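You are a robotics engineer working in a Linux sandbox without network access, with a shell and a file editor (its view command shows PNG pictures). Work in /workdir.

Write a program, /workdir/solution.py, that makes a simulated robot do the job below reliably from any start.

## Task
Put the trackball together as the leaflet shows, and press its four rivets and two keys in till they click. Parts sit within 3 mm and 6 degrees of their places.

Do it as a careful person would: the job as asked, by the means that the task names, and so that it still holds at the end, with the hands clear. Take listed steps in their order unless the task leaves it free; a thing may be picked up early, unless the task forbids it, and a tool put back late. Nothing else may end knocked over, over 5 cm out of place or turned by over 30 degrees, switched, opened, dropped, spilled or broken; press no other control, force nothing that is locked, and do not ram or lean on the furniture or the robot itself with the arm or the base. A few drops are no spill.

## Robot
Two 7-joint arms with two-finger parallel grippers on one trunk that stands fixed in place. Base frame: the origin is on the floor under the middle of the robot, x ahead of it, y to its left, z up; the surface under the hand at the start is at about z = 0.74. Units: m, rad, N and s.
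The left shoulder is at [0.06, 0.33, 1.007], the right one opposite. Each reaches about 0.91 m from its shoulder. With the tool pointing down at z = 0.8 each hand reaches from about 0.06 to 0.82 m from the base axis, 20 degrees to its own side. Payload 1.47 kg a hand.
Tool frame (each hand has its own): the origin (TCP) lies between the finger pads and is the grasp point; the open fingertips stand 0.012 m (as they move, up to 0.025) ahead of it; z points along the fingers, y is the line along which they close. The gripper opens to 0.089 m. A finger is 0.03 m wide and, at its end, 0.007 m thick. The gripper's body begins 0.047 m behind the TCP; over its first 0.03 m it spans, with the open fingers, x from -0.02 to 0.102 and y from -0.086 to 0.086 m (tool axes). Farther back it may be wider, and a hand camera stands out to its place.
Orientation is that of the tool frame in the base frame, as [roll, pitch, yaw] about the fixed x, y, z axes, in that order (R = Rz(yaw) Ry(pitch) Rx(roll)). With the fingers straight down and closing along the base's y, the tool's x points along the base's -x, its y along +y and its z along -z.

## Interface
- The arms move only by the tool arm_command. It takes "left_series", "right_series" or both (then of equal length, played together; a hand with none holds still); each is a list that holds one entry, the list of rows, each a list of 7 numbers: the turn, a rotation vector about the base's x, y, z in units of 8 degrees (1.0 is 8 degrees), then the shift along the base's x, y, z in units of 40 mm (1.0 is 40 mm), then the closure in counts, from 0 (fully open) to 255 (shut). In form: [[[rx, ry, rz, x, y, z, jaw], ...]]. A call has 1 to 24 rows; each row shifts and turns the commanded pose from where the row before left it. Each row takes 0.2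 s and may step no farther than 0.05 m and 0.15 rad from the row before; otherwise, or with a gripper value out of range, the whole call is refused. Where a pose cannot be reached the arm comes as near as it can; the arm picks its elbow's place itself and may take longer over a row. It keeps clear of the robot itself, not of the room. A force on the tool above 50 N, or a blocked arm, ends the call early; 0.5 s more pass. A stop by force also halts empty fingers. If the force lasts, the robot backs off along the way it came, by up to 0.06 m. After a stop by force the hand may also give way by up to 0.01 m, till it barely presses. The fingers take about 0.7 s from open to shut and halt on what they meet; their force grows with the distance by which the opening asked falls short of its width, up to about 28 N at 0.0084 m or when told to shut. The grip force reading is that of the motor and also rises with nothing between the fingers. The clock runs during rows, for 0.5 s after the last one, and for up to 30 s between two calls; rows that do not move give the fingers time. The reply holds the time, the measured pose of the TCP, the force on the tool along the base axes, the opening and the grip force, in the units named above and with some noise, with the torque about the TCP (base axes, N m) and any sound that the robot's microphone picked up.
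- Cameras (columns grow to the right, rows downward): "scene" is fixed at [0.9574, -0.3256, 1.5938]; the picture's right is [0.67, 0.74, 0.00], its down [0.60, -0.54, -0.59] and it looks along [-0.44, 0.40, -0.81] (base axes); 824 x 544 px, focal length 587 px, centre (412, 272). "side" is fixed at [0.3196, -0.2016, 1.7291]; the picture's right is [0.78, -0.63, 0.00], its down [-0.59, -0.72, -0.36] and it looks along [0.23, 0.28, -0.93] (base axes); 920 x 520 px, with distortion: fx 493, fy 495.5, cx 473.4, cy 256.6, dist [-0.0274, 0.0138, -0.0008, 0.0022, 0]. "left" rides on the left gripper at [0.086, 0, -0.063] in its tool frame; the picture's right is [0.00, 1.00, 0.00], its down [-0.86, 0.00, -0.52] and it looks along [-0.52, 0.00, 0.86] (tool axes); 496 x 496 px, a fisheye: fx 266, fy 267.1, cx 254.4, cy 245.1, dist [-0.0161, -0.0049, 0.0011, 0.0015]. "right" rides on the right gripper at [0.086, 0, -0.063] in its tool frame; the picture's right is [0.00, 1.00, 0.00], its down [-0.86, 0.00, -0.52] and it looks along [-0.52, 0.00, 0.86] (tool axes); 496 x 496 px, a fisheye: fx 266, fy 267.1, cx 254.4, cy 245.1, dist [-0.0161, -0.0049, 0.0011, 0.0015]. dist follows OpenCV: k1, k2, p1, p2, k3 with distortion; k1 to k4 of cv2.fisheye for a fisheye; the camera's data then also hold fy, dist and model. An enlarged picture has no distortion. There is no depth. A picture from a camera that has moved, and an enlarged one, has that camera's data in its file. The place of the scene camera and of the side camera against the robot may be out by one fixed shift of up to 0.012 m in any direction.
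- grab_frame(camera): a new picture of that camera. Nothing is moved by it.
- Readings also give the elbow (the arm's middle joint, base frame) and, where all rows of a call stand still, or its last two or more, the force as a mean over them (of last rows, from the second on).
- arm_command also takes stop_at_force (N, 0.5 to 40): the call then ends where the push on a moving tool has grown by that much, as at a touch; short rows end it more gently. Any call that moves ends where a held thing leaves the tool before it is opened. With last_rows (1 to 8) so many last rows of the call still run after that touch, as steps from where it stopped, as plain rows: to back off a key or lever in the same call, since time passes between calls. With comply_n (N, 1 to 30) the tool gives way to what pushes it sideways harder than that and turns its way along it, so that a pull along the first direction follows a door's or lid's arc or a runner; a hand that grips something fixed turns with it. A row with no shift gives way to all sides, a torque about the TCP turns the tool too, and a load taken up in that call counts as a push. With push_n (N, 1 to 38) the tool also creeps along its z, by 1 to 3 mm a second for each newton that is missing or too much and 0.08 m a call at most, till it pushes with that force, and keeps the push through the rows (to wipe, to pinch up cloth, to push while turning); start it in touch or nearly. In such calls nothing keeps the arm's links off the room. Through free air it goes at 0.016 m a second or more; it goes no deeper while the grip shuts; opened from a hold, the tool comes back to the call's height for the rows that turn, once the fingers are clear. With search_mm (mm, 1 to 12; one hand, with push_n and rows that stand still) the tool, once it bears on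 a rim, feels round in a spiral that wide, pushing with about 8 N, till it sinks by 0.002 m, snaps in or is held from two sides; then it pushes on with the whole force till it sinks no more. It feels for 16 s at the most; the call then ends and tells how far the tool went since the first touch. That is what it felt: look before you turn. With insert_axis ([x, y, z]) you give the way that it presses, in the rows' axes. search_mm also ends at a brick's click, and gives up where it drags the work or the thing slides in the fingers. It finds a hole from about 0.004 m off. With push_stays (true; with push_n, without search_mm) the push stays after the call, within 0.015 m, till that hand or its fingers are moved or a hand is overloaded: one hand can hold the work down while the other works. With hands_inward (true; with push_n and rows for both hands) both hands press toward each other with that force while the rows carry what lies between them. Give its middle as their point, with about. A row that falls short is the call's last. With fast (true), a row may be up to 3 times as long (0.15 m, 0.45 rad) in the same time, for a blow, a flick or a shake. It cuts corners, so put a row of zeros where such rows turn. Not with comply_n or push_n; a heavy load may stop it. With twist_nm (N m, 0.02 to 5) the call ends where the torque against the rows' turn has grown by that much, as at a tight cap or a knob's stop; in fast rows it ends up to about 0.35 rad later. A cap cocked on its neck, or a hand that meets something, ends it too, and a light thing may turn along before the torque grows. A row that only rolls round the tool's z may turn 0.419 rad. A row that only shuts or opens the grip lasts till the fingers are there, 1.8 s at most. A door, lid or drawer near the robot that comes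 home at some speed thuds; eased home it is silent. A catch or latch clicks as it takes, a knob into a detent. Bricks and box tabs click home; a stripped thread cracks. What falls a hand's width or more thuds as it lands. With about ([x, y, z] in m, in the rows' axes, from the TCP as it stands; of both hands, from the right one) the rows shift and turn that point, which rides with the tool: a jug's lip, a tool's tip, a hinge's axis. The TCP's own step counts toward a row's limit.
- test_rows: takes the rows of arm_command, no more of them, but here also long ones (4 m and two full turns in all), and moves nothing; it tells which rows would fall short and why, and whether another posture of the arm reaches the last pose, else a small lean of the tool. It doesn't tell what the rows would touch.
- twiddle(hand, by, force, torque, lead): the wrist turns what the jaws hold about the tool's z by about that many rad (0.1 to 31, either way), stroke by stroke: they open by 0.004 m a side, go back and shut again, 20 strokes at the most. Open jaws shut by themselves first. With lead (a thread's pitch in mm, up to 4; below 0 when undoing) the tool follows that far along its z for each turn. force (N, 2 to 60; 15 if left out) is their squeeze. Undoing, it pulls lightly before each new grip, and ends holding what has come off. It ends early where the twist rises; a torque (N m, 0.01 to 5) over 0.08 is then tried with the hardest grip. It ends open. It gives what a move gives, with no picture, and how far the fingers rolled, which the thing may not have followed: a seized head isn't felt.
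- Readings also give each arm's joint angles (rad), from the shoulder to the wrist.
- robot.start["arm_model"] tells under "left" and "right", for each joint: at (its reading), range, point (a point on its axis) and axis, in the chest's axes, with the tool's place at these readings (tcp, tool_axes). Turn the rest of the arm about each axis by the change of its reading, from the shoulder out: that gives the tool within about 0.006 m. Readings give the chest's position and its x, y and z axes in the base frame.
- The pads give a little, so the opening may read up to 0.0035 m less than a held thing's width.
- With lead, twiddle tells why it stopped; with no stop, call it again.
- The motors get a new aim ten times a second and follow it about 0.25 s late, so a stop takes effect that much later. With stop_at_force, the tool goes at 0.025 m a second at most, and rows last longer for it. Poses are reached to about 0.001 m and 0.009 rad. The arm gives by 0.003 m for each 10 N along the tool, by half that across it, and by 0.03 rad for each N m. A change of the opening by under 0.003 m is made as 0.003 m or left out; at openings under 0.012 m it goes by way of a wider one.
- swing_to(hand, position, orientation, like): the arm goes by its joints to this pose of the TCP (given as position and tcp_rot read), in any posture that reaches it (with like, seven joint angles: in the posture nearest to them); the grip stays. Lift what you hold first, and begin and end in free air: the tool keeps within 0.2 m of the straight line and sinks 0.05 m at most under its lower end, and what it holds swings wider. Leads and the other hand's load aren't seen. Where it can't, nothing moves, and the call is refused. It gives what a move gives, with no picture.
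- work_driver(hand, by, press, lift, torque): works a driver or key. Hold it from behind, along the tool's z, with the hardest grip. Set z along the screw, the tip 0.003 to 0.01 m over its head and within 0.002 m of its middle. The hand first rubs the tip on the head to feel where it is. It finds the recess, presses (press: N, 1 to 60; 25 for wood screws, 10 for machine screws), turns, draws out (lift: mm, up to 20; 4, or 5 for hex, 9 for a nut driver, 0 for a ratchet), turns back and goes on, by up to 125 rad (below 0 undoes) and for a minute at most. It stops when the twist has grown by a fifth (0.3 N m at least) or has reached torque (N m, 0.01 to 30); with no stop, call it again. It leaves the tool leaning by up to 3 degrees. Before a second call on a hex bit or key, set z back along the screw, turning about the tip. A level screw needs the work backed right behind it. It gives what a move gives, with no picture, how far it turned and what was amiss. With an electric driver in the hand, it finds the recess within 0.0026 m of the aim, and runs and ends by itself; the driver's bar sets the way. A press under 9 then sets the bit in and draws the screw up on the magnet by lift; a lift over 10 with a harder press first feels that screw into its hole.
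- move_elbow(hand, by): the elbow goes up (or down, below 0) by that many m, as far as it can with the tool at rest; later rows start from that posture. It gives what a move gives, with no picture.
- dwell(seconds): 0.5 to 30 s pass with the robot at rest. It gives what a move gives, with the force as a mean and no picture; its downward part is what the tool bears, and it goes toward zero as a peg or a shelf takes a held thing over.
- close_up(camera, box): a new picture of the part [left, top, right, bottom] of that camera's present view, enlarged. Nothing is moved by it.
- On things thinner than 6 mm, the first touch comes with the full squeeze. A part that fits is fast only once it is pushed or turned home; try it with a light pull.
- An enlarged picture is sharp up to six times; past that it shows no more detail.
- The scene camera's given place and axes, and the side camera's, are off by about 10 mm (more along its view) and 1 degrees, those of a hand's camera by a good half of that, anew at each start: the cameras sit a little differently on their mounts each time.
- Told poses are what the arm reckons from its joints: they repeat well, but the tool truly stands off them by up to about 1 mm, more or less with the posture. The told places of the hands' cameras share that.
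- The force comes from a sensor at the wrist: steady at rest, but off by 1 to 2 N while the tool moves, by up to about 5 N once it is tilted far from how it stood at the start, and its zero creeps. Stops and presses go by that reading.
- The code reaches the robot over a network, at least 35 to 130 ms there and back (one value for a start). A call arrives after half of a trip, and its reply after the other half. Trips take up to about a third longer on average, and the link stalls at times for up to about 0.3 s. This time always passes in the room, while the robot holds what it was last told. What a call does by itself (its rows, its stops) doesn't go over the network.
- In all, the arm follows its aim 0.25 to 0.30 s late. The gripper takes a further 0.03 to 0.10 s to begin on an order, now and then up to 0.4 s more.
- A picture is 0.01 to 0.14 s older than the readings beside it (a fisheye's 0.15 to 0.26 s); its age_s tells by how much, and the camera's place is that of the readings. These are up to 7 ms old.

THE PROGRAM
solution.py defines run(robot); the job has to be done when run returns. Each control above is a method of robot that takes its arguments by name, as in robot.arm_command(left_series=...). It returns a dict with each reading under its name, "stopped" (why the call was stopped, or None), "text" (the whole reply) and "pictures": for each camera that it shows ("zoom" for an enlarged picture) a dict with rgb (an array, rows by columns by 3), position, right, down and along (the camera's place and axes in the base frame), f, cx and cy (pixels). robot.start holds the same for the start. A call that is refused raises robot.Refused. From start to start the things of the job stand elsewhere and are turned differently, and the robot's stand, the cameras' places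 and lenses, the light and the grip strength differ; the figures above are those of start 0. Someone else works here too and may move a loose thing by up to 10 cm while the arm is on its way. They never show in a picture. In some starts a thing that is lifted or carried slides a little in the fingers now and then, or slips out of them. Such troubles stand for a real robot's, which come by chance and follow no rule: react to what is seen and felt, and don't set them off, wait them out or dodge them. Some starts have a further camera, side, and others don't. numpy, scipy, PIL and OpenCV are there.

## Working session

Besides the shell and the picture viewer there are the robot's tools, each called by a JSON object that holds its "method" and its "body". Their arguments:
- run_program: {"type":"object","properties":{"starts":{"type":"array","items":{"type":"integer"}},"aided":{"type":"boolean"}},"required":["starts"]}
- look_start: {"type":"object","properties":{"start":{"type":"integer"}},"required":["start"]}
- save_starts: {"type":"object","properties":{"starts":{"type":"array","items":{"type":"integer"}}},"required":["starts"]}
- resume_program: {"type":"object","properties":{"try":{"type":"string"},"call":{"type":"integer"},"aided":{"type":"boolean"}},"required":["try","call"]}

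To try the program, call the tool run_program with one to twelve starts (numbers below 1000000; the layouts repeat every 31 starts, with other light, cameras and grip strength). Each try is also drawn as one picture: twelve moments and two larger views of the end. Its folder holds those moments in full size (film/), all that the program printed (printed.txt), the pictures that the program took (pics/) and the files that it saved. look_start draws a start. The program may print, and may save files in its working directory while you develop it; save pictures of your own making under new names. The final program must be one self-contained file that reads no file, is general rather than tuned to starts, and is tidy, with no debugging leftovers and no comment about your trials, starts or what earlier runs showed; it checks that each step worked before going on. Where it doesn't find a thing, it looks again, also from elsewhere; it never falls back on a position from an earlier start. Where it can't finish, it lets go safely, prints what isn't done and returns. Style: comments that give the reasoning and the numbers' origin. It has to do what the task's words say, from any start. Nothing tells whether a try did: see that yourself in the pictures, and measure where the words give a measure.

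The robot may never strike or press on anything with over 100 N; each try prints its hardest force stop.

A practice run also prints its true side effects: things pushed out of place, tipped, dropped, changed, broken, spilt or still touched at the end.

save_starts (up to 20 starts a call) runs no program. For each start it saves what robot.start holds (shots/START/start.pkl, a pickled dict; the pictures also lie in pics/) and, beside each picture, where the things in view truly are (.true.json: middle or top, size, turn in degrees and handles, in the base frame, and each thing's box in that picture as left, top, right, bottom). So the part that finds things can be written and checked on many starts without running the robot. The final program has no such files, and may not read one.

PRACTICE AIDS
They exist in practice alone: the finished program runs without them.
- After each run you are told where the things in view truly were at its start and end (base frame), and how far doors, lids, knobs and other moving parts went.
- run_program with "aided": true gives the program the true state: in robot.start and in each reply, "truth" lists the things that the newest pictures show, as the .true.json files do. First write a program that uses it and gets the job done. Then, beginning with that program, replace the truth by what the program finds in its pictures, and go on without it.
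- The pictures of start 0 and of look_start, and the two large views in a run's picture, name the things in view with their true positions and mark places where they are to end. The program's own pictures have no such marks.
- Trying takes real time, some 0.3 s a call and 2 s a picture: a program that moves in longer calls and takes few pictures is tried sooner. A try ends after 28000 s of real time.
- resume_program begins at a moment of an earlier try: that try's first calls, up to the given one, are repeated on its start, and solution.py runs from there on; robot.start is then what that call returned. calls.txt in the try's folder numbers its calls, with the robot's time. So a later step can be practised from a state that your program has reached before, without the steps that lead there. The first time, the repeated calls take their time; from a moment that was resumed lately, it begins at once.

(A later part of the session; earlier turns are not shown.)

```bash
cd /workdir && cat src/k_cell.py src/m_work.py
```

```text
# ----------------------------------------------------------------------------------------------
# The cell: both hands, what is known to lie where, and the ways to get about and look.
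# ----------------------------------------------------------------------------------------------

TABLE_MIDDLE, TABLE_HALF = np.array([-15.0, 0, 5]), (260, 500)      # where loose parts may lie
PARKED = np.array([-0.25, -0.8, 0, 2.46, 0, 1.49, -2.36])           # drawn in at its own side, the camera inward
DETOURS = ((-0.1, 0, 2.0, 0, 1.2), (0.25, 0, 1.25, 0, 1.3))         # the second to sixth joints: drawn in; held high


class Cell:
    def __init__(self, robot):
        readings = dict(robot.start)
        self.hands = [Hand(robot, side, readings) for side in ("left", "right")]
        for hand, other in zip(self.hands, self.hands[::-1]):
            hand.neighbour = arm_balls(other, PARKED[None], OPENINGS[-1])[0]
        self.things, self.parked = [], []
        self.searches = 0                         # each new search looks from somewhat elsewhere

    def parts(self, name):
        return [thing for thing in self.things if thing.kind is KINDS[name]]

    def loose(self):
        return [thing for thing in self.things if thing.kind and thing.seat is None]

    def others(self, part):
        return [thing for thing in self.things if thing is not part]

    def way_to(self, hand, end):
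        """The postures by which the arm gets to the posture `end` with its berth kept: directly if it can,
        else over one or two that are drawn in or held high. Failing that, the way with the most room."""
        start, things = hand.joints, self.others(hand.load)
        stops = [start, end] + [np.r_[swivel, shape, spin] for swivel in (0, 0.5, max(start[0], end[0]))
                                for shape in DETOURS for spin in (start[6], end[6])]

        @functools.cache
        def room(a, b):
            return np.min(arm_room(hand, np.linspace(stops[a], stops[b], 25), things, hand.gap), 0)

        def legs(way):
            return (room(a, b).min() for a, b in itertools.pairwise(way))

        berth = min(BERTH, room(0, 1)[0], room(0, 1)[-1])
        ways = sorted(([0, *via, 1] for count in range(3) for via in itertools.permutations(range(2, len(stops)), count)),
                      key=lambda way: sum(1 + norm(stops[a] - stops[b]) for a, b in itertools.pairwise(way)))
        clear = (way for way in ways if all(least >= berth for least in legs(way)))
        return [stops[k] for k in (next(clear, None) or max(ways, key=lambda way: min(legs(way))))[1:]]

    def fly(self, hand, T, posture):
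        """Straight up to cruising height, then by the joints to T, with the other hand out of the way."""
        for other in self.hands:
            if other is not hand:
                self.park(other)
        self.parked = [other for other in self.hands if other is not hand]
        self.travel(hand, T, posture)

    def travel(self, hand, T, posture):
        if self.things and raised(hand.tool)[2, 3] > hand.tool[2, 3] + 5:
            hand.move(raised(hand.tool))
        for stop in self.way_to(hand, posture)[:-1]:
            hand.swing(stop)
        hand.swing(posture, T)

    def park(self, hand):
        if hand not in self.parked:
            self.travel(hand, None, PARKED)
            self.parked.append(hand)

    def view_from(self, hand, eye, aim, heading, points, tile):
        """A view of the points with the camera at the eye, or as near to it as the arm reaches."""
        toward = unit(apply(hand.base, hand.arm.shoulder * (1, 0.6, 1)) - eye) * (1, 1, 0)
        for back, aside in itertools.product(range(0, 400, 25), (0, 25)):
            T = viewpoint(eye + back * toward, aim, heading + aside)
            postures = hand.postures(T)[:1] if hand.spare_reach(T) > 15 else []
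            if len(postures) and np.min(arm_room(hand, postures, self.things, hand.gap)) > BERTH:
                self.fly(hand, T, postures[0])
                hand.settle(0.8)
                return hand.look(points, tile)
        raise Trouble(f"the {hand.side} camera cannot be brought to look there")

    def find_housing(self):
        """Sets up the kit's frame. Until then that is the base's, in which the board's top is at 750."""
        hand, right = self.hands
        # The right elbow may lean toward the wall, and would swing farther out if it were not set upright first.
        seed = np.r_[right.joints[:6], 0][None]
        right.swing(np.r_[right.arm.solve(right.arm.forward(seed)[0], seed)[0][0, :6], right.joints[6]])
        turns = np.array([shift(z=750) @ turn(Z, a) for a in range(0, 360, 4)])
        for x, y in ((640, 0), (640, 200), (640, -200), (480, 0)):
            view = self.view_from(hand, np.array([x - 170, y / 2 + 80, 1140]), (x, y, 750), 215, square((x, y, 750), 200), 0.95)
            T = search(HOUSING, turns, [view], np.array([x, y, 768.0]), 170, 1.5, tinted=False)[0][0]
            T = fit(HOUSING, T, [view], (6, 4, 3, 2, 1.5))
            if support(HOUSING, T, view, 1.0)[0] > 0.55:
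                for hand in self.hands:
                    hand.base = inv(shift(z=T[2, 3]) @ level(T))
                self.things = [Thing(solid, np.eye(4)) for solid in (HOUSING, BOARD, FIXTURES)]
                return
        raise Trouble("the housing was not found")

    def variation(self):
        """By how many mm a panorama's viewpoints, or degrees those round a place, are moved aside this time."""
        return (0, 45, -45, 22, -22)[self.searches % 5]

    def panorama(self, hand):
        """Views of the hand's half of the table, the housing included, from four sides."""
        side, views = np.array([1, hand.sign, 1]), []
        area = side * [(x, y, 0) for x in (-235, 225) for y in (-90, 440)]
        for eye, aim, heading in (((-240, 170, 360), (-60, 170, 0), 155), ((-70, 380, 350), (-20, 150, 0), 80),
                                  ((60, 190, 390), (-20, 160, 0), 5), ((-60, -30, 350), (-20, 110, 0), -40)):
            eye = side * eye + self.variation() * unit(np.cross(side * aim - side * eye, Z))
            views.append(self.view_from(hand, eye, side * aim, hand.sign * heading, area, 0.75))
        return views

    def calibrate(self, hand, views):
        """Finds how the hand's camera truly sits and where this arm has the housing, from the housing's
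        look in the views, and corrects the views."""
        seen = []
        for view in views:
            turns = np.array([turn(Z, a) for a in (-2, 0, 2)])
            T = search(HOUSING, turns, [view], 18 * Z, 30, 1.0, tinted=False)[0][0]
            T = fit(HOUSING, T, [view], (5, 4, 3, 2, 1.5, 1, 0.7, 0.7))
            if support(HOUSING, T, view, 0.5)[0] > 0.5:
                seen.append((view.told, inv(view.T) @ T))
        if len(seen) < 3:
            raise Trouble(f"the {hand.side} camera could not be calibrated")

        def misfit(x):
            # A view places the housing to 0.3 mm and 0.002 rad; the board is level; the mount is off by some 6 mm.
            base, mount = nudge(hand.base, x[:6]), nudge(np.eye(4), x[6:])
            gaps = [gap_between(np.eye(4), base @ told @ mount @ housing) for told, housing in seen]
            return np.r_[np.ravel(gaps / np.repeat([0.3, 0.002], 3)), x[3:5] / 0.002, x[6:] / np.repeat([6, 0.012], 3)]

        x = least_squares(misfit, np.zeros(12), x_scale="jac").x
        before, hand.base, hand.mount = hand.base, nudge(hand.base, x[:6]), nudge(np.eye(4), x[6:])
        for view in views:
            view.T = hand.base @ view.told @ hand.mount
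            view.screens = [(solid, hand.base @ inv(before) @ T) for solid, T in view.screens]

    def survey(self):
        """Calibrates both hands and finds everything on the table."""
        if not self.things:
            self.find_housing()
        views = []
        for hand in self.hands:
            own = self.panorama(hand)
            self.calibrate(hand, own)
            hand.gain = np.median([balance(view) for view in own], 0)
            views += own
        self.things += find_tray(views) + find_leaflet(views)
        self.take_stock(views, TABLE_MIDDLE, TABLE_HALF)

    def take_stock(self, views, centre, half):
        """Forgets the loose parts within `half` of the centre that the views do not clearly show where
        they were, and looks there for all that are missing."""
        for part in self.loose():
            screens = screens_of(self.others(part))
            showing = [view for view in views if view.shows(square(part.middle, 8), screens).all()]
            if showing and (np.abs(part.middle - centre)[:2] < half).all():
                if match(part.solid, part.T, showing, screens) < max(0.8 * part.quality, SURE):
                    self.things.remove(part)
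        for kind in KINDS.values():
            if len(self.parts(kind.name)) < kind.count:
                self.things += find(kind, kind.count - len(self.parts(kind.name)), views, self.things, centre, half)

    def views_round(self, hand, place, half, headings):
        """Views of all within `half` mm of the place, from about 25 degrees off the vertical."""
        return [self.view_from(hand, place + half * turn(Z, heading)[:3, :3] @ (1, 0, 2.2), place, heading, square(place, half), 2)
                for heading in hand.sign * np.array(headings)]

    def look_round(self, place):
        """Takes stock within 130 mm of the place, which is farther than anyone else moves a part, and of
        the whole table if a part is still missing or doubtful."""
        place = np.clip(place, TABLE_MIDDLE - (*TABLE_HALF, 0), TABLE_MIDDLE + (*TABLE_HALF, 0))
        hand = min(self.hands, key=lambda hand: norm(apply(hand.base, hand.arm.shoulder) - place))
        self.take_stock(self.views_round(hand, place, 130, self.variation() + np.array([120, 35, -50, -140])), place, (130, 130))
        for part in self.loose():
            part.inspected |= np.abs(part.middle - place)[:2].max() < 130
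        if sum(thing.seat is not None or thing.quality > SURE for thing in self.things if thing.kind) < len(STEPS):
            self.take_stock([view for hand in self.hands for view in self.panorama(hand)], TABLE_MIDDLE, TABLE_HALF)
        self.searches += 1


# ----------------------------------------------------------------------------------------------
# The work: taking a part, laying it down another way, putting it in and pressing it home.
# ----------------------------------------------------------------------------------------------

GUARD_N, TOUCH_N = 6.0, 4.0                       # well above the 1 to 2 N by which a moving tool's reading errs
WEDGE_N = 12.0                                    # enough for a rivet's cone to bend the arm a millimetre aside
FINE = (2.5, 2, 1.5, 1, 0.7, 0.5)                 # how far (mm) a close fit looks for edges, round by round
EMPTY = 1.2                                       # the thinnest thing that is gripped is a wheel of 2 mm
PUSH_FITS = ("rivet", "key")
# How far over its seat a part meets the rim, and how far aside it may be and still pass it (mm).
MOUTHS = {"encoder": (4.1, 0.6), "idler": (4.1, 0.6), "sensor": (5.4, 0.5), "switch": (6.0, 0.5),
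          "ball": (5.0, 2.0), "cover": (30.0, 1.5), "rivet": (15.0, 1.1), "key": (13.0, 0.6)}
DABS = 30


def next_spot(sight, play, misses, rise):
    """Where to dab next, sideways from where the seat was seen, after the dabs that met its rim at `misses`.
    One camera places a seat to 0.45 mm across its line of sight and 0.8 mm along it, now and then far
    worse. A rim that is met higher than expected, by `rise`, was nearer along that line."""
    spots, along = 0.2 * np.array(list(itertools.product(range(-15, 16), repeat=2))), unit(sight[:2])
    off = (spots - 0.5 * rise * sight[:2] / min(sight[2], -0.5)) @ np.c_[along / 0.8, along[::-1] * (-1, 1) / 0.45]

    def passes(places):
        return np.exp(-(norm(np.array(places)[:, None] - spots, axis=2) / play) ** 4)

    chance = (1 + (off ** 2).sum(1) / 6) ** -4 * (1 - 0.9 * passes(misses)).prod(0)
    return spots[(passes(spots) @ chance).argmax()]


class Assembly(Cell):
    def feel_to(self, hand, T, force, speed=25):
        """Moves to T unless the tool meets something, and tells whether it got within 2 mm. A tilted
        tool's force reading errs by up to 5 N, so a stop counts only if the next move gets no farther."""
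        for _ in range(3):
            before = hand.tool[:3, 3]
            if not hand.move(T, speed=speed, stop_at_force=force)["stopped"] or norm(hand.tool[:3, 3] - T[:3, 3]) < 2:
                return True
            if norm(hand.tool[:3, 3] - before) < 2:
                break
        return False

    def lower(self, hand, T):
        """Down to T: quickly while the fingertips are over the tallest thing, the ball, then feeling its way."""
        over = raised(T, 115 if hand.load else 80)
        if T[2, 3] < over[2, 3] < hand.tool[2, 3] and hand.move(over)["stopped"]:
            raise Trouble("the hand was stopped on its way down")
        if not self.feel_to(hand, T, GUARD_N):
            raise Trouble("the hand met something on its way down")

    def take(self, part, hold):
        """Looks at the part from close by, and picks it up if it still lies there."""
        hand, back = hold.hand, hold.tool @ shift(z=-BACK_OFF)
        self.fly(hand, raised(back), hold.posture)
        hand.set_opening(opening_for(part, hold))
        self.lower(hand, back)
        hand.settle()
        view, screens = hand.look(apply(part.T, part.solid.hull), 1.0), screens_of(self.others(part))
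        # One view cannot tell how far off the part is, so it is kept at its height.
        T = fit(part.solid, part.T, [view], FINE[:5], screens, (part.T, firmness((0.6, 0.6, 0.12), 1.5)))
        off = norm(apply(T, part.solid.hull) - apply(part.T, part.solid.hull), axis=1).max()
        if off > 3.5 or match(part.solid, T, [view], screens) < (max(0.7 * part.quality, PLAUSIBLE) if part.inspected else GOOD):
            self.things.remove(part)
            raise Trouble(f"the {part.kind.name} is not where it was")
        aim = T @ inv(part.T) @ hold.tool
        self.lower(hand, aim)
        hand.set_opening(0)
        hand.load, hand.grip, hand.width = part, hold.grip @ inv(aim) @ hand.tool, hold.width
        self.check_load(hand)
        hand.move(shift(z=20) @ hand.tool, speed=50)
        hand.move(raised(hand.tool))
        self.check_load(hand)

    def check_load(self, hand, roughly=False):
        """The opening may read 3.5 mm under the width of what is held."""
        if hand.gap < EMPTY or not (roughly or hand.width - 4 < hand.gap < hand.width + 3):
            raise Trouble(f"the {hand.load.kind.name} is not rightly in the fingers")

    def measure_grip(self, hand, view):
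        """Finds the part between the pads. These square it up, but it may have slid or swivelled on them,
        and a key may also have rolled on the thin edges of its flange."""
        solid, tool, expected = hand.load.solid, hand.tool, hand.held
        axes, pivot = np.kron(np.eye(2), tool[:3, :3]), tool @ shift(z=tip_of(hand.gap) - 4)
        aside, edge = unit(np.cross(tool[:3, 1], expected[:3, 3] - view.eye)), np.cross(Y, hand.grip[2, :3])
        turns = [turn(Y, swivel) for swivel in (0, -6, 6, -13, 13)]
        turns += [turn(unit(edge), roll) for roll in (-4, 4, -8, 8) if solid is KEY]
        results, shown = [], len(view.visible_outline(solid, expected, ())[0])
        for slide, turned in itertools.product((0, -3, 3, -6, 6, -9, 9), turns):
            T = pose(slide * aside) @ pivot @ turned @ inv(pivot) @ expected
            T = fit(solid, T, [view], FINE, (), (T, axes @ firmness(0.25 + abs(slide) / 3, (0.5, 2, 0.5)) @ axes.T))
            # Mostly it has not moved at all; and a pose that hides much of it is cheaply matched.
            moved = gap_between(expected, T)
            doubt = 0.012 * norm(moved[:3]) + 0.006 * np.degrees(norm(moved[3:]))
            results.append((match(solid, T, [view], ()) * min(len(view.visible_outline(solid, T, ())[0]) / (0.85 * shown + 1), 1), doubt, T))
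        quality, _, T = max(results, key=lambda result: result[0] - result[1])
        if quality < PLAUSIBLE:
            raise Trouble(f"the {hand.load.kind.name} cannot be made out in the fingers")
        hand.grip = inv(T) @ tool

    def bearer(self):
        """What the next parts go into: the housing, or its cover once that is on."""
        return next((cover for cover in self.parts("cover") if cover.seat is not None), self.things[0])

    def register(self, view, screens=()):
        """The shift that brings the bearer to where this view shows it. It cancels what the arm and its
        camera are off by in this posture."""
        base = self.bearer()
        screens = solids(thing for thing in self.others(base) if thing.kind and thing is not self.load()) + list(screens)
        # One view cannot tell how far off it is. That is left to the arm, which errs half as much in height.
        depth = np.r_[unit((apply(base.T, 30 * Z) - view.eye) * (1, 1, 4)), 0, 0, 0]
        weight = firmness(1.5, (0.05, 0.05, 0.5)) + firmness(0.25, 1)[0, 0] * np.outer(depth, depth)
        return fit(base.solid, base.T, [view], (3.5,) + FINE, screens, (base.T, weight)) @ inv(base.T)

    def load(self):
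        return self.hands[0].load or self.hands[1].load

    def let_go(self, hand, away):
        """Opens the jaws just enough, and draws back by the step `away`."""
        hand.set_opening(max(hand.width, hand.gap) + PLAY)
        hand.load = None
        hand.move(pose(away) @ hand.tool, speed=40)

    def lay_down(self, hold):
        """Lets the part go once it, or a finger, touches down."""
        hand, part = hold.hand, hold.hand.load
        self.fly(hand, raised(hold.tool), hold.posture)
        self.check_load(hand, roughly=True)
        self.lower(hand, shift(z=20) @ hold.tool)
        self.feel_to(hand, shift(z=-0.7) @ hold.tool, TOUCH_N, speed=15)
        self.check_load(hand, roughly=True)
        self.let_go(hand, -30 * hand.tool[:3, 2])
        part.T = hold.pose

    def put_in(self, hold, seat):
        """Sets the held part into its seat. It is let go only once it is down; else it is lifted and aimed anew."""
        hand, part, over_seat = hold.hand, hold.hand.load, False
        for _ in range(3):
            if not over_seat:
                self.fly(hand, raised(hold.tool), hold.posture)
            drop = hold.pose[2, 3] - seat[2, 3]
            self.lower(hand, shift(z=HOVER - drop) @ hold.tool)
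            self.check_load(hand)
            hand.settle()
            around = apply(hand.held, part.solid.hull)[:, None] + 8 * spread(12)
            view = hand.look(np.vstack([*around, square(seat[:3, 3], 30)]), 1.0)
            self.measure_grip(hand, view)
            tool = hold.pose @ hand.grip
            over_seat = hold.room.clearance(tool[None], np.array([hand.width + PLAY]))[0] > 0 and hand.spare_reach(tool) > 3
            home = self.register(view, [(part.solid, hand.held)]) @ shift(z=-drop) @ tool
            if over_seat and self.feel_in(hand, home, drop, unit(seat[:3, 3] - view.eye)):
                self.let_go(hand, 20 * Z)
                part.T = seat
                return
            if not over_seat:
                grips = Grips([(hand.grip, hand.width, 0)])
                holds = choose(grips, seat_site([hand], hold.room, grips, part.kind, seat))
                if not holds:
                    break
                hold = holds[0]
        raise Trouble(f"the {part.kind.name} would not go in as it was held")

    def feel_in(self, hand, home, drop, sight):
        """Dabs the part down till it passes its seat's rim, lowers the tool to `drop` over its pose `home`,
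        and tells whether that worked. A seat's play is no more than the arm's scatter of half a millimetre.
        The part is lifted between dabs, because sliding it on the rim would drag the light board along."""
        def offset():
            return hand.tool[:3, 3] - home[:3, 3]

        mouth, play = MOUTHS[hand.load.kind.name]
        rims, misses, scatter, aim, rise = [mouth], [], [np.zeros(2)], np.zeros(2), 0.0
        hand.move(shift(z=mouth + 3) @ home, speed=25, stop_at_force=GUARD_N)
        while len(misses) < DABS and offset()[2] < mouth + 6:
            top, rim, floor = mouth + max(rise, 0) + 3, mouth + rise, drop + rise - 0.7
            hand.move(*(shift(*place) @ home for place in ((*offset()[:2], top), (*aim, top), (*aim, rim - 2.5))),
                      speed=12, stop_at_force=TOUCH_N)
            deep = (mouth + drop) / 2 + rise
            for force, least in ((TOUCH_N, floor), (WEDGE_N, deep)):
                if least < offset()[2] < rim - 1.4:
                    hand.move(shift(z=floor - offset()[2]) @ hand.tool, speed=12, stop_at_force=force)
            self.check_load(hand)
            if offset()[2] < deep:
                return True
            rims, misses, scatter = rims + [offset()[2]], misses + [offset()[:2]], scatter + [offset()[:2] - aim]
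            rise = np.clip(np.median(rims) - mouth, -3, 3)
            aim = next_spot(sight, play, misses, rise) - np.mean(scatter, 0)
        hand.move(shift(z=HOVER - offset()[2]) @ hand.tool, speed=40)
        return False

    def press(self, part, force):
        """Presses a rivet or key straight down with the shut fingertips, and returns what was heard."""
        top = pose(apply(part.T, part.solid.hull[:, 2].max() * Z))
        # A leaning tool presses with the edge of its tips.
        grips = Grips([(turn(Y, 180 + pitch) @ shift(15 * np.sign(pitch), 0, -tip_of(0.0)), 0.0, abs(pitch) / 10)
                       for pitch in range(-50, 51, 10)])
        holds = choose(grips, Site(self.hands, Room(self.others(part), top[:3, 3]), grips, top @ np.array(SPINS), False))
        if not holds:
            raise Trouble(f"the {part.kind.name} cannot be reached to press it")
        hand, tool = holds[0].hand, holds[0].tool
        self.fly(hand, raised(tool), holds[0].posture)
        hand.set_opening(0)
        self.lower(hand, shift(z=6) @ tool)
        hand.sounds.clear()
        # A stretched arm gives by up to 0.7 mm for each newton; the stroke is long enough to end by its force.
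        hand.move(shift(z=-3 - 0.7 * force) @ tool, speed=8, stop_at_force=force)
        hand.move(shift(z=25) @ hand.tool, speed=40)
        return list(hand.sounds)
```

```bash
cd /workdir && cat src/n_job.py src/p_run.py src/f_hand.py
```

```text
# ----------------------------------------------------------------------------------------------
# The job: the leaflet's steps in their order, each checked, and tried again if it did not work.
# ----------------------------------------------------------------------------------------------

TRIES = 12                                        # moves toward one step, before the job is given up
LIMITS = (11, 20, np.inf)                         # what a hold may cost; 11 is about half a millimetre of room
PRESSES_N = (22, 30, 38)                          # push fits take 6 to 30 N; the gentlest press comes first
# All rivets go in before the first is pressed, so that the cover can still shift to line up its holes.
TASKS = [(verb, step) for name in dict(STEPS) for verb in ("put in", "press")[:1 + (name in PUSH_FITS)]
         for step in range(len(STEPS)) if STEPS[step][0] == name]


def off_seat(part, seat):
    """How far the part is from its seat: sideways and upward (mm), and in degrees."""
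    step = part.T[:3, 3] - seat[:3, 3]
    if len(part.kind.twins) <= 2:
        return norm(step[:2]), step[2], min(np.degrees(norm(gap_between(part.T @ twin, seat)[3:])) for twin in part.kind.twins)
    axis = 2 if part.solid is RIVET else 0
    return norm(step[:2]), step[2], angle((part.T @ part.kind.twins)[:, :3, axis], seat[:3, axis]).min()


def sits(part, seat):
    """Whether the part is in its seat by well under the 3 mm and 6 degrees that are allowed. The tilt of
    a small part is not seen that well, but its height gives it away. The cover gets down only round
    the posts. A rivet or key that is yet to be pressed stands proud, and may lean in its hole."""
    aside, up, turned = off_seat(part, seat)
    if part.kind.name in PUSH_FITS:
        return aside < 2.5 and -2 < up < 5 and turned < 10
    return (abs(up) < 1.8 and aside < (8 if part.solid is COVER else 2.2)
            and turned < {BALL: 180, SWITCH: 8}.get(part.solid, 4.5))


def on_housing(thing):
    return np.abs(thing.middle[:2]).max() < 75


class Job(Assembly):
    def __init__(self, robot):
        super().__init__(robot)
        self.placed, self.pressed = {}, set()     # the parts that sit, by their steps; the steps pressed home
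        self.heard = {}                           # by steps, the sounds since the part was put in
        self.last_pick = None
        self.failed = {name: [] for name in KINDS}          # the holds that parts were taken with in vain
        self.focus = np.zeros(3)                  # where the work is, and so where to look if it goes wrong

    def left_to_do(self):
        return [(verb, step) for verb, step in TASKS if step not in (self.pressed if verb == "press" else self.placed)]

    def seat(self, step):
        """Rivets and keys go into the cover as it lies, within its play on the posts."""
        name, seat = STEPS[step]
        return level((self.bearer() if name in PUSH_FITS else self.things[0]).T) @ seat

    def grips_for(self, name):
        """The kind's grips, those like one that has failed made dearer."""
        grips = copy.copy(grips_of(name))
        for failed in self.failed[name]:
            grips.cost = grips.cost + 1.5 * np.exp(-norm((grips.T - failed.grip)[:, :3] * (1, 1, 1, 0.1), axis=(1, 2)))
        return grips

    def source(self, part, grips, slant=0):
        return lying_site(self.hands, Room(self.others(part), part.middle), grips, part, slant, self.failed[part.kind.name])

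    def pick(self, part, hold):
        self.last_pick, self.focus = (part, hold), part.middle
        self.take(part, hold)

    def shift_part(self, part, holds):
        self.pick(part, holds[0])
        self.lay_down(holds[1])

    def place(self, step, tried):
        """One move toward the step: it puts a part in, or lays it down better, or clears another away."""
        name, seat = STEPS[step][0], self.seat(step)
        loose = [part for part in self.parts(name) if part.seat is None]
        for part in loose:
            if part.quality > SURE and sits(part, seat):
                part.seat, self.placed[step] = seat, part
                return
        if self.clear_away(sorted((thing for thing in self.loose() if on_housing(thing) and thing not in loose),
                                  key=lambda thing: -thing.middle[2])):
            return
        if not loose:
            raise Trouble(f"no {name} is to be seen")
        grips, options = self.grips_for(name), []
        for part in loose:
            if not options or norm(part.middle[:2]) < 130 or norm(options[-1][0].middle[:2]) < 130:
                goal = seat_site(self.hands, Room(self.others(part), seat[:3, 3]), grips, part.kind, seat)
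            options.append((part, self.source(part, grips), goal))
        # A poor hold is used only if laying the part down anew does not help.
        for limit in LIMITS if tried < TRIES / 2 else LIMITS[-1:]:
            grips.limit = limit
            if self.put_directly(step, grips, options) or self.turn_over(grips, options):
                return
        if not self.turn_over(grips, ((part, self.source(part, grips, slant), goal)
                                      for slant in (1, -1) for part, _, goal in options)):
            self.make_room(loose[0])

    def put_directly(self, step, grips, options):
        """Puts in the handiest of the parts, if there is a grip that serves both where it lies and in the seat."""
        plans = [(part, holds) for part, *sites in options for holds in [choose(grips, *sites)] if holds]
        if not plans:
            return False
        # A part that lies in the housing or on the cover is in the way of the others.
        part, (here, there) = min(plans, key=lambda plan: plan[1][0].cost + plan[1][1].cost - 20 * on_housing(plan[0]))
        self.pick(part, here)
        there.hand.sounds.clear()
        self.put_in(there, self.seat(step))
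        part.seat, self.placed[step] = self.seat(step), part
        self.heard[step] = list(there.hand.sounds)
        self.audit(there.hand)
        return True

    def turn_over(self, grips, options):
        """Lays the first of the parts that allows it down so that it can then be taken for its seat."""
        for part, source, goal in options:
            holds = choose(grips, source) and choose(grips, goal) and plan_rest(self.hands, grips, part, self.others(part), source, goal)
            if holds:
                self.shift_part(part, holds)
                return True
        return False

    def make_room(self, stuck):
        """Clears a neighbour away from a part that cannot be gripped; if there is none, the part was misjudged."""
        apart = {thing: norm(thing.middle - stuck.middle) - thing.kind.size for thing in self.loose() if thing is not stuck}
        if not self.clear_away(sorted((thing for thing in apart if apart[thing] < 90), key=apart.get)):
            self.focus = stuck.middle
            self.things.remove(stuck)
            raise Trouble(f"the {stuck.kind.name} cannot be gripped where it seems to lie")

    def clear_away(self, parts):
        """Lays the first of the parts that can be gripped down elsewhere, and tells whether there was one."""
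        for part in parts:
            grips = self.grips_for(part.kind.name)
            holds = plan_rest(self.hands, grips, part, self.others(part), self.source(part, grips), None)
            if holds:
                self.shift_part(part, holds)
                return True
        return False

    def follow(self, views):
        """Finds the bearer anew and returns how it has moved: the board may slide, and the cover has play."""
        base, (housing, *board) = self.bearer(), self.things[:3]
        before = level(base.T)
        base.T = fit(base.solid, base.T, views, (5, 4, 3) + FINE[:4], screens_of(self.others(base)))
        housing.T = level(housing.T)
        # The views of one hand alone are out by up to 1.6 mm, which is no reason to doubt the board's place.
        if norm(apply(housing.T, HOUSING.hull) - apply(board[0].T, HOUSING.hull), axis=1).max() > 3:
            for thing in board:
                thing.T = housing.T
        return level(base.T) @ inv(before)

    def confirm(self, step, views):
        """Whether the views show the step's part in its seat, rather than lying some other way there."""
        part, seat = self.placed[step], self.seat(step)
        screens = screens_of(self.others(part))
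        part.T = fit(part.solid, part.T, views, (3,) + FINE[:5], screens, (part.T, firmness(2, 4)))
        part.quality = match(part.solid, part.T, views, screens)
        if part.quality < GOOD:
            quality, T = examine(part.kind, seat[:3, 3], views, self.others(part))
            if quality > part.quality + 0.05:
                part.quality, part.T = quality, part.kind.squared(T)
        return part.quality > SURE and sits(part, seat)

    def audit(self, hand):
        """Looks at the housing from three sides, and checks that all that has been put in, as far as it
        shows, sits in its place. What does not counts as loose again, and so does the ball over it."""
        self.focus = np.zeros(3)
        views = self.views_round(hand, 30 * Z, 95, (135, 35, -75))
        moved, base = self.follow(views), self.bearer()
        for view in views:
            view.T = inv(self.register(view)) @ view.T
        borne = [step for step, part in self.placed.items() if (part.kind.name in PUSH_FITS) == (base.solid is COVER)]
        for step in borne:
            self.placed[step].T = moved @ self.placed[step].T
        # The cover is judged till the first rivet shows that it is on rightly.
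        wrong = [step for step in borne or [max(self.placed)] if not self.confirm(step, views)]
        if wrong:
            names = ", ".join(STEPS[step][0] for step in wrong)
            for step in [step for step in self.placed if step in wrong or step > min(wrong) and STEPS[step][0] == "ball"]:
                self.placed.pop(step).seat = None
                self.pressed.discard(step)
            raise Trouble(f"not in its place: {names}")

    def press_home(self, step, tried):
        part = self.placed[step]
        if tried:
            self.audit(self.hands[tried % 2])
        self.heard[step] = self.heard.get(step, []) + self.press(part, PRESSES_N[min(tried, len(PRESSES_N) - 1)])
        if not any(word in sound for sound in self.heard[step] for word in ("snap", "click")):
            raise Trouble(f"the {part.kind.name} did not click")
        self.pressed.add(step)

    def free_hands(self):
        """Puts what a hand still holds back where it was taken from, or failing that on the board as it
        is held. Fingers that hold something are never opened high up."""
        for hand in [hand for hand in self.hands if hand.load]:
            self.things, hold = self.others(hand.load), self.last_pick[1]
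            if hand.gap > EMPTY and norm(hand.tool[:3, 3] - hold.tool[:3, 3]) > 10:
                with contextlib.suppress(Trouble):
                    self.lay_down(hold)
                if hand.load and hand.gap > EMPTY:
                    over = raised(pose(next(free_spots(hand.load, self.things)), hand.tool[:3, :3]))
                    hand.move(raised(hand.tool), over)
                    self.feel_to(hand, raised(hand.tool, TABLE_Z), TOUCH_N)
                    if hand.held[2, 3] > 90:
                        raise Trouble(f"the {hand.load.kind.name} cannot be put down")
            self.focus = apply(hand.tool, 20 * Z)
            if hand.load:
                self.let_go(hand, 20 * Z)

    def recover(self):
        if self.last_pick:
            self.failed[self.last_pick[0].kind.name].append(self.last_pick[1])
        self.free_hands()
        self.look_round(self.focus)

    def assemble(self):
        """A part that cannot be put in ends the job; one that sits but gives no click does not hold up the rest."""
        tries, amiss = dict.fromkeys(TASKS, 0), False
        while True:
            tasks = [task for task in self.left_to_do() if task[0] != "press" or tries[task] <= len(PRESSES_N)]
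            if not tasks or tries[tasks[0]] == TRIES:
                return
            verb, step = task = tasks[0]
            tries[task] += 1
            try:
                if amiss:
                    self.recover()
                amiss, self.last_pick = False, None
                if verb == "press":
                    self.press_home(step, tries[task] - 1)
                else:
                    self.place(step, tries[task] - 1)
                if len(tasks) == 1:
                    self.audit(self.hands[0])
            except Trouble as trouble:
                print(f"Step {step + 1}, {verb} the {STEPS[step][0]}: {trouble}.")
                amiss = True


def run(robot):
    job = Job(robot)
    while job.searches < 3:
        try:
            job.survey()
        except Trouble as trouble:
            print(f"Looking over the table: {trouble}.")
            job.searches += 1
        else:
            job.assemble()
            break
    with contextlib.suppress(Trouble):
        job.free_hands()
    for hand in job.hands:
        with contextlib.suppress(Trouble):
            job.park(hand)
    left = [f"{verb} the {STEPS[step][0]} (step {step + 1})" for verb, step in job.left_to_do()]
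    print(f"Not done: {'; '.join(left)}." if left else "The trackball is together, and its rivets and keys have clicked.")


# ----------------------------------------------------------------------------------------------
# A hand: its readings, moves and camera, all in the kit's frame.
# ----------------------------------------------------------------------------------------------

class Trouble(Exception):
    """A step that did not work."""


class Refusal(Trouble):
    """A call that the robot did not take; nothing has moved."""


# The opening (mm) that the fingers take at a closure, as measured with nothing between them.
CLOSURES = [255, 245, 235, 225, 215, 200, 175, 150, 100, 50, 0]
OPENINGS = [0.0, 3.9, 7.6, 10.9, 14.0, 19.0, 28.0, 36.7, 54.0, 72.0, 88.8]
CAMERA = np.array([86.0, 0.0, -63.0])


def camera_pose(picture):
    axes = np.c_[picture["right"], picture["down"], picture["along"]]
    return pose(1000 * np.array(picture["position"]), Rotation.from_matrix(axes).as_matrix())


def viewpoint(eye, aim, heading, off=15):
    """The tool's pose that puts its camera at `eye`, on the side `heading` (degrees about z), and
    sees `aim` at `off` degrees from the tool's z. The fingers begin to hide things at about 43."""
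    sight = unit(np.array(aim, float) - eye)
    y = unit(np.cross(sight, turn(Z, heading)[:3, 0]))
    R = np.c_[np.cross(y, sight), y, sight] @ turn(Y, off)[:3, :3]
    return pose(eye - R @ CAMERA, R)


class Hand:
    def __init__(self, robot, side, readings):
        self.robot, self.side, self.readings = robot, side, readings
        self.sign = 1 if side == "left" else -1
        self.arm = Arm(robot.start, side)
        self.base = np.eye(4)                     # the robot's base in the kit's frame, as this arm reckons it
        self.mount = np.eye(4)                    # the true camera in the frame of the told one
        self.gain = np.ones(3, np.float32)
        self.closure = 0
        self.load, self.grip, self.width = None, None, 0    # the part held, the tool in its frame, its width
        self.neighbour = None                     # balls round the other arm when that is parked
        self.sounds = []                          # what was heard during this hand's calls
        self.lens = robot.start["pictures"][side]
        self.told_camera = inv(self.tool) @ camera_pose(self.lens)

    @property
    def tool(self):
        R = Rotation.from_euler("xyz", self.readings[self.side + "_tcp_rot"]).as_matrix()
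        return self.base @ pose(1000 * np.array(self.readings[self.side + "_position"]), R)

    @property
    def held(self):
        """The pose of the part in the fingers."""
        return self.tool @ inv(self.grip)

    @property
    def joints(self):
        return np.array(self.readings[self.side + "_joint angles"])

    @property
    def gap(self):
        return 1000 * self.readings[self.side + "_finger_gap"]

    def call(self, control, **arguments):
        try:
            reply = getattr(self.robot, control)(**arguments)
        except self.robot.Refused as refusal:
            raise Refusal(f"the {self.side} hand's {control} was refused: {refusal}")
        self.readings.update({name: value for name, value in reply.items() if name != "pictures"})
        self.sounds += [reply["heard"]] if reply.get("heard") else []
        return reply

    def postures(self, T):
        return self.arm.postures(inv(self.base) @ T, self.joints)

    def spare_reach(self, T):
        return self.arm.spare_reach(inv(self.base) @ T)

    def swing(self, posture, T=None, splits=4):
        """By the joints to the posture, and there to the pose T. A way that is refused, as a long one
        with a load often is, is gone in halves, and a short one by rows."""
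        goal = self.arm.forward(posture[None])[0][0] if T is None else inv(self.base) @ T
        try:
            reply = self.call("swing_to", hand=self.side, position=(goal[:3, 3] / 1000).tolist(), like=posture.tolist(),
                              orientation=Rotation.from_matrix(goal[:3, :3]).as_euler("xyz").tolist())
        except Refusal:
            if splits:
                self.swing((self.joints + posture) / 2, None, splits - 1)
                return self.swing(posture, T, splits - 1)
            reply = self.move(self.base @ goal)
        if reply["stopped"] or norm((self.tool - self.base @ goal)[:3, 3]) > 20:
            raise Trouble(f"the {self.side} arm did not get there ({reply['stopped'] or 'it fell short'})")

    def rows(self, path, speed):
        """Rows that lead from where the tool is through the poses of the path at `speed` mm/s."""
        rows, R = [], self.base[:3, :3].T
        for A, B in zip([self.tool] + path, path):
            step = gap_between(A, B)
            count = int(max(norm(step[:3]) / (0.2 * speed), norm(step[3:]) / 0.12)) + 1
            rows += [(np.r_[np.degrees(R @ step[3:]) / 8, R @ step[:3] / 40] / count).tolist() + [self.closure]] * count
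        return rows

    def play(self, rows, **options):
        for k in range(0, len(rows), 24):
            reply = self.call("arm_command", **{self.side + "_series": [rows[k:k + 24]]}, **options)
            if reply["stopped"]:
                break
        return reply

    def move(self, *path, speed=120, **options):
        return self.play(self.rows(list(path), speed), **options)

    def set_opening(self, opening):
        self.closure = int(round(np.interp(opening, OPENINGS, CLOSURES)))
        return self.play([[0] * 6 + [self.closure]])

    def settle(self, seconds=0.5):
        """A picture is up to 0.26 s older than the pose told with it, so the arm must have come to rest."""
        self.call("dwell", seconds=seconds)

    def enlarge(self, low, high):
        """A close-up of the part low..high of the image plane at distance 1. It spans its box's
        corners with the fisheye's bend taken out, so the box is inscribed in these corners."""
        corners = np.array([low, (low[0], high[1]), (high[0], low[1]), high])
        aside = norm(corners, axis=1, keepdims=True) + 1e-9
        bearing = np.arctan(aside)
        bent = bearing * (1 + np.polyval(np.r_[self.lens["dist"][::-1], 0], bearing ** 2))
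        u = corners / aside * bent * self.lens["f"] + [self.lens["cx"], self.lens["cy"]]
        frame = np.r_[np.floor([u[:2, 0].max(), u[::2, 1].max()]), np.ceil([u[2:, 0].min(), u[1::2, 1].min()])]
        frame = np.clip(frame, 0, len(self.lens["rgb"])).astype(int).tolist()
        return self.call("close_up", camera=self.side, box=frame)["pictures"]["zoom"]

    def look(self, points, tile=2.0):
        """A view that takes in the points, pieced together from close-ups `tile` wide at most. One
        0.3 wide is enlarged six times, the most that is sharp."""
        local = apply(inv(self.tool @ self.told_camera @ self.mount), points)
        flat = np.clip(local[:, :2] / np.maximum(local[:, 2:], 1), -0.95, 0.95)
        counts = np.ceil(np.ptp(flat, axis=0) / tile + 1e-6).astype(int)
        width = max((np.ptp(flat, axis=0) / counts).max(), 0.3)
        low = np.clip((flat.min(0) + flat.max(0) - counts * width) / 2, -1, 1 - counts * width)
        size = len(self.lens["rgb"])
        f, rgb = size / width, np.zeros((*(counts[::-1] * size), 3), np.float32)
        for cell in np.ndindex(*counts):
            piece = self.enlarge(low + width * (np.array(cell) - 0.02), low + width * (np.array(cell) + 1.02))
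            scale = piece["f"] / f
            origin = np.array([piece["cx"], piece["cy"]]) - 0.5 + piece["f"] * low + scale / 2
            layer = cv2.warpAffine(np.dstack([piece["rgb"], np.ones((size, size))]).astype(np.float32),
                                   np.c_[scale * np.eye(2), origin], rgb.shape[1::-1], None,
                                   cv2.INTER_CUBIC | cv2.WARP_INVERSE_MAP)
            # Each close-up is exposed anew; where it overlaps the ones before, it is matched to them.
            inside = np.abs(layer[..., 3] - 1) < 0.01
            shared = inside & rgb.any(2)
            exposure = rgb[shared].mean() / layer[shared, :3].mean() if shared.any() else 1.0
            own = np.zeros_like(inside)
            own[cell[1] * size:, cell[0] * size:][:size, :size] = True
            fill = inside & (own | ~shared)
            rgb[fill] = exposure * layer[fill, :3]
        rgb = np.clip(rgb + 0.5, 0, 255).astype(np.uint8)
        told = camera_pose(piece)
        view = View({"rgb": rgb, "f": f, "cx": -f * low[0], "cy": -f * low[1]}, self.base @ told @ self.mount,
                    self.gain, [(gripper(round(self.gap * 2) / 2), self.tool)])
        view.told = told
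        return view
```

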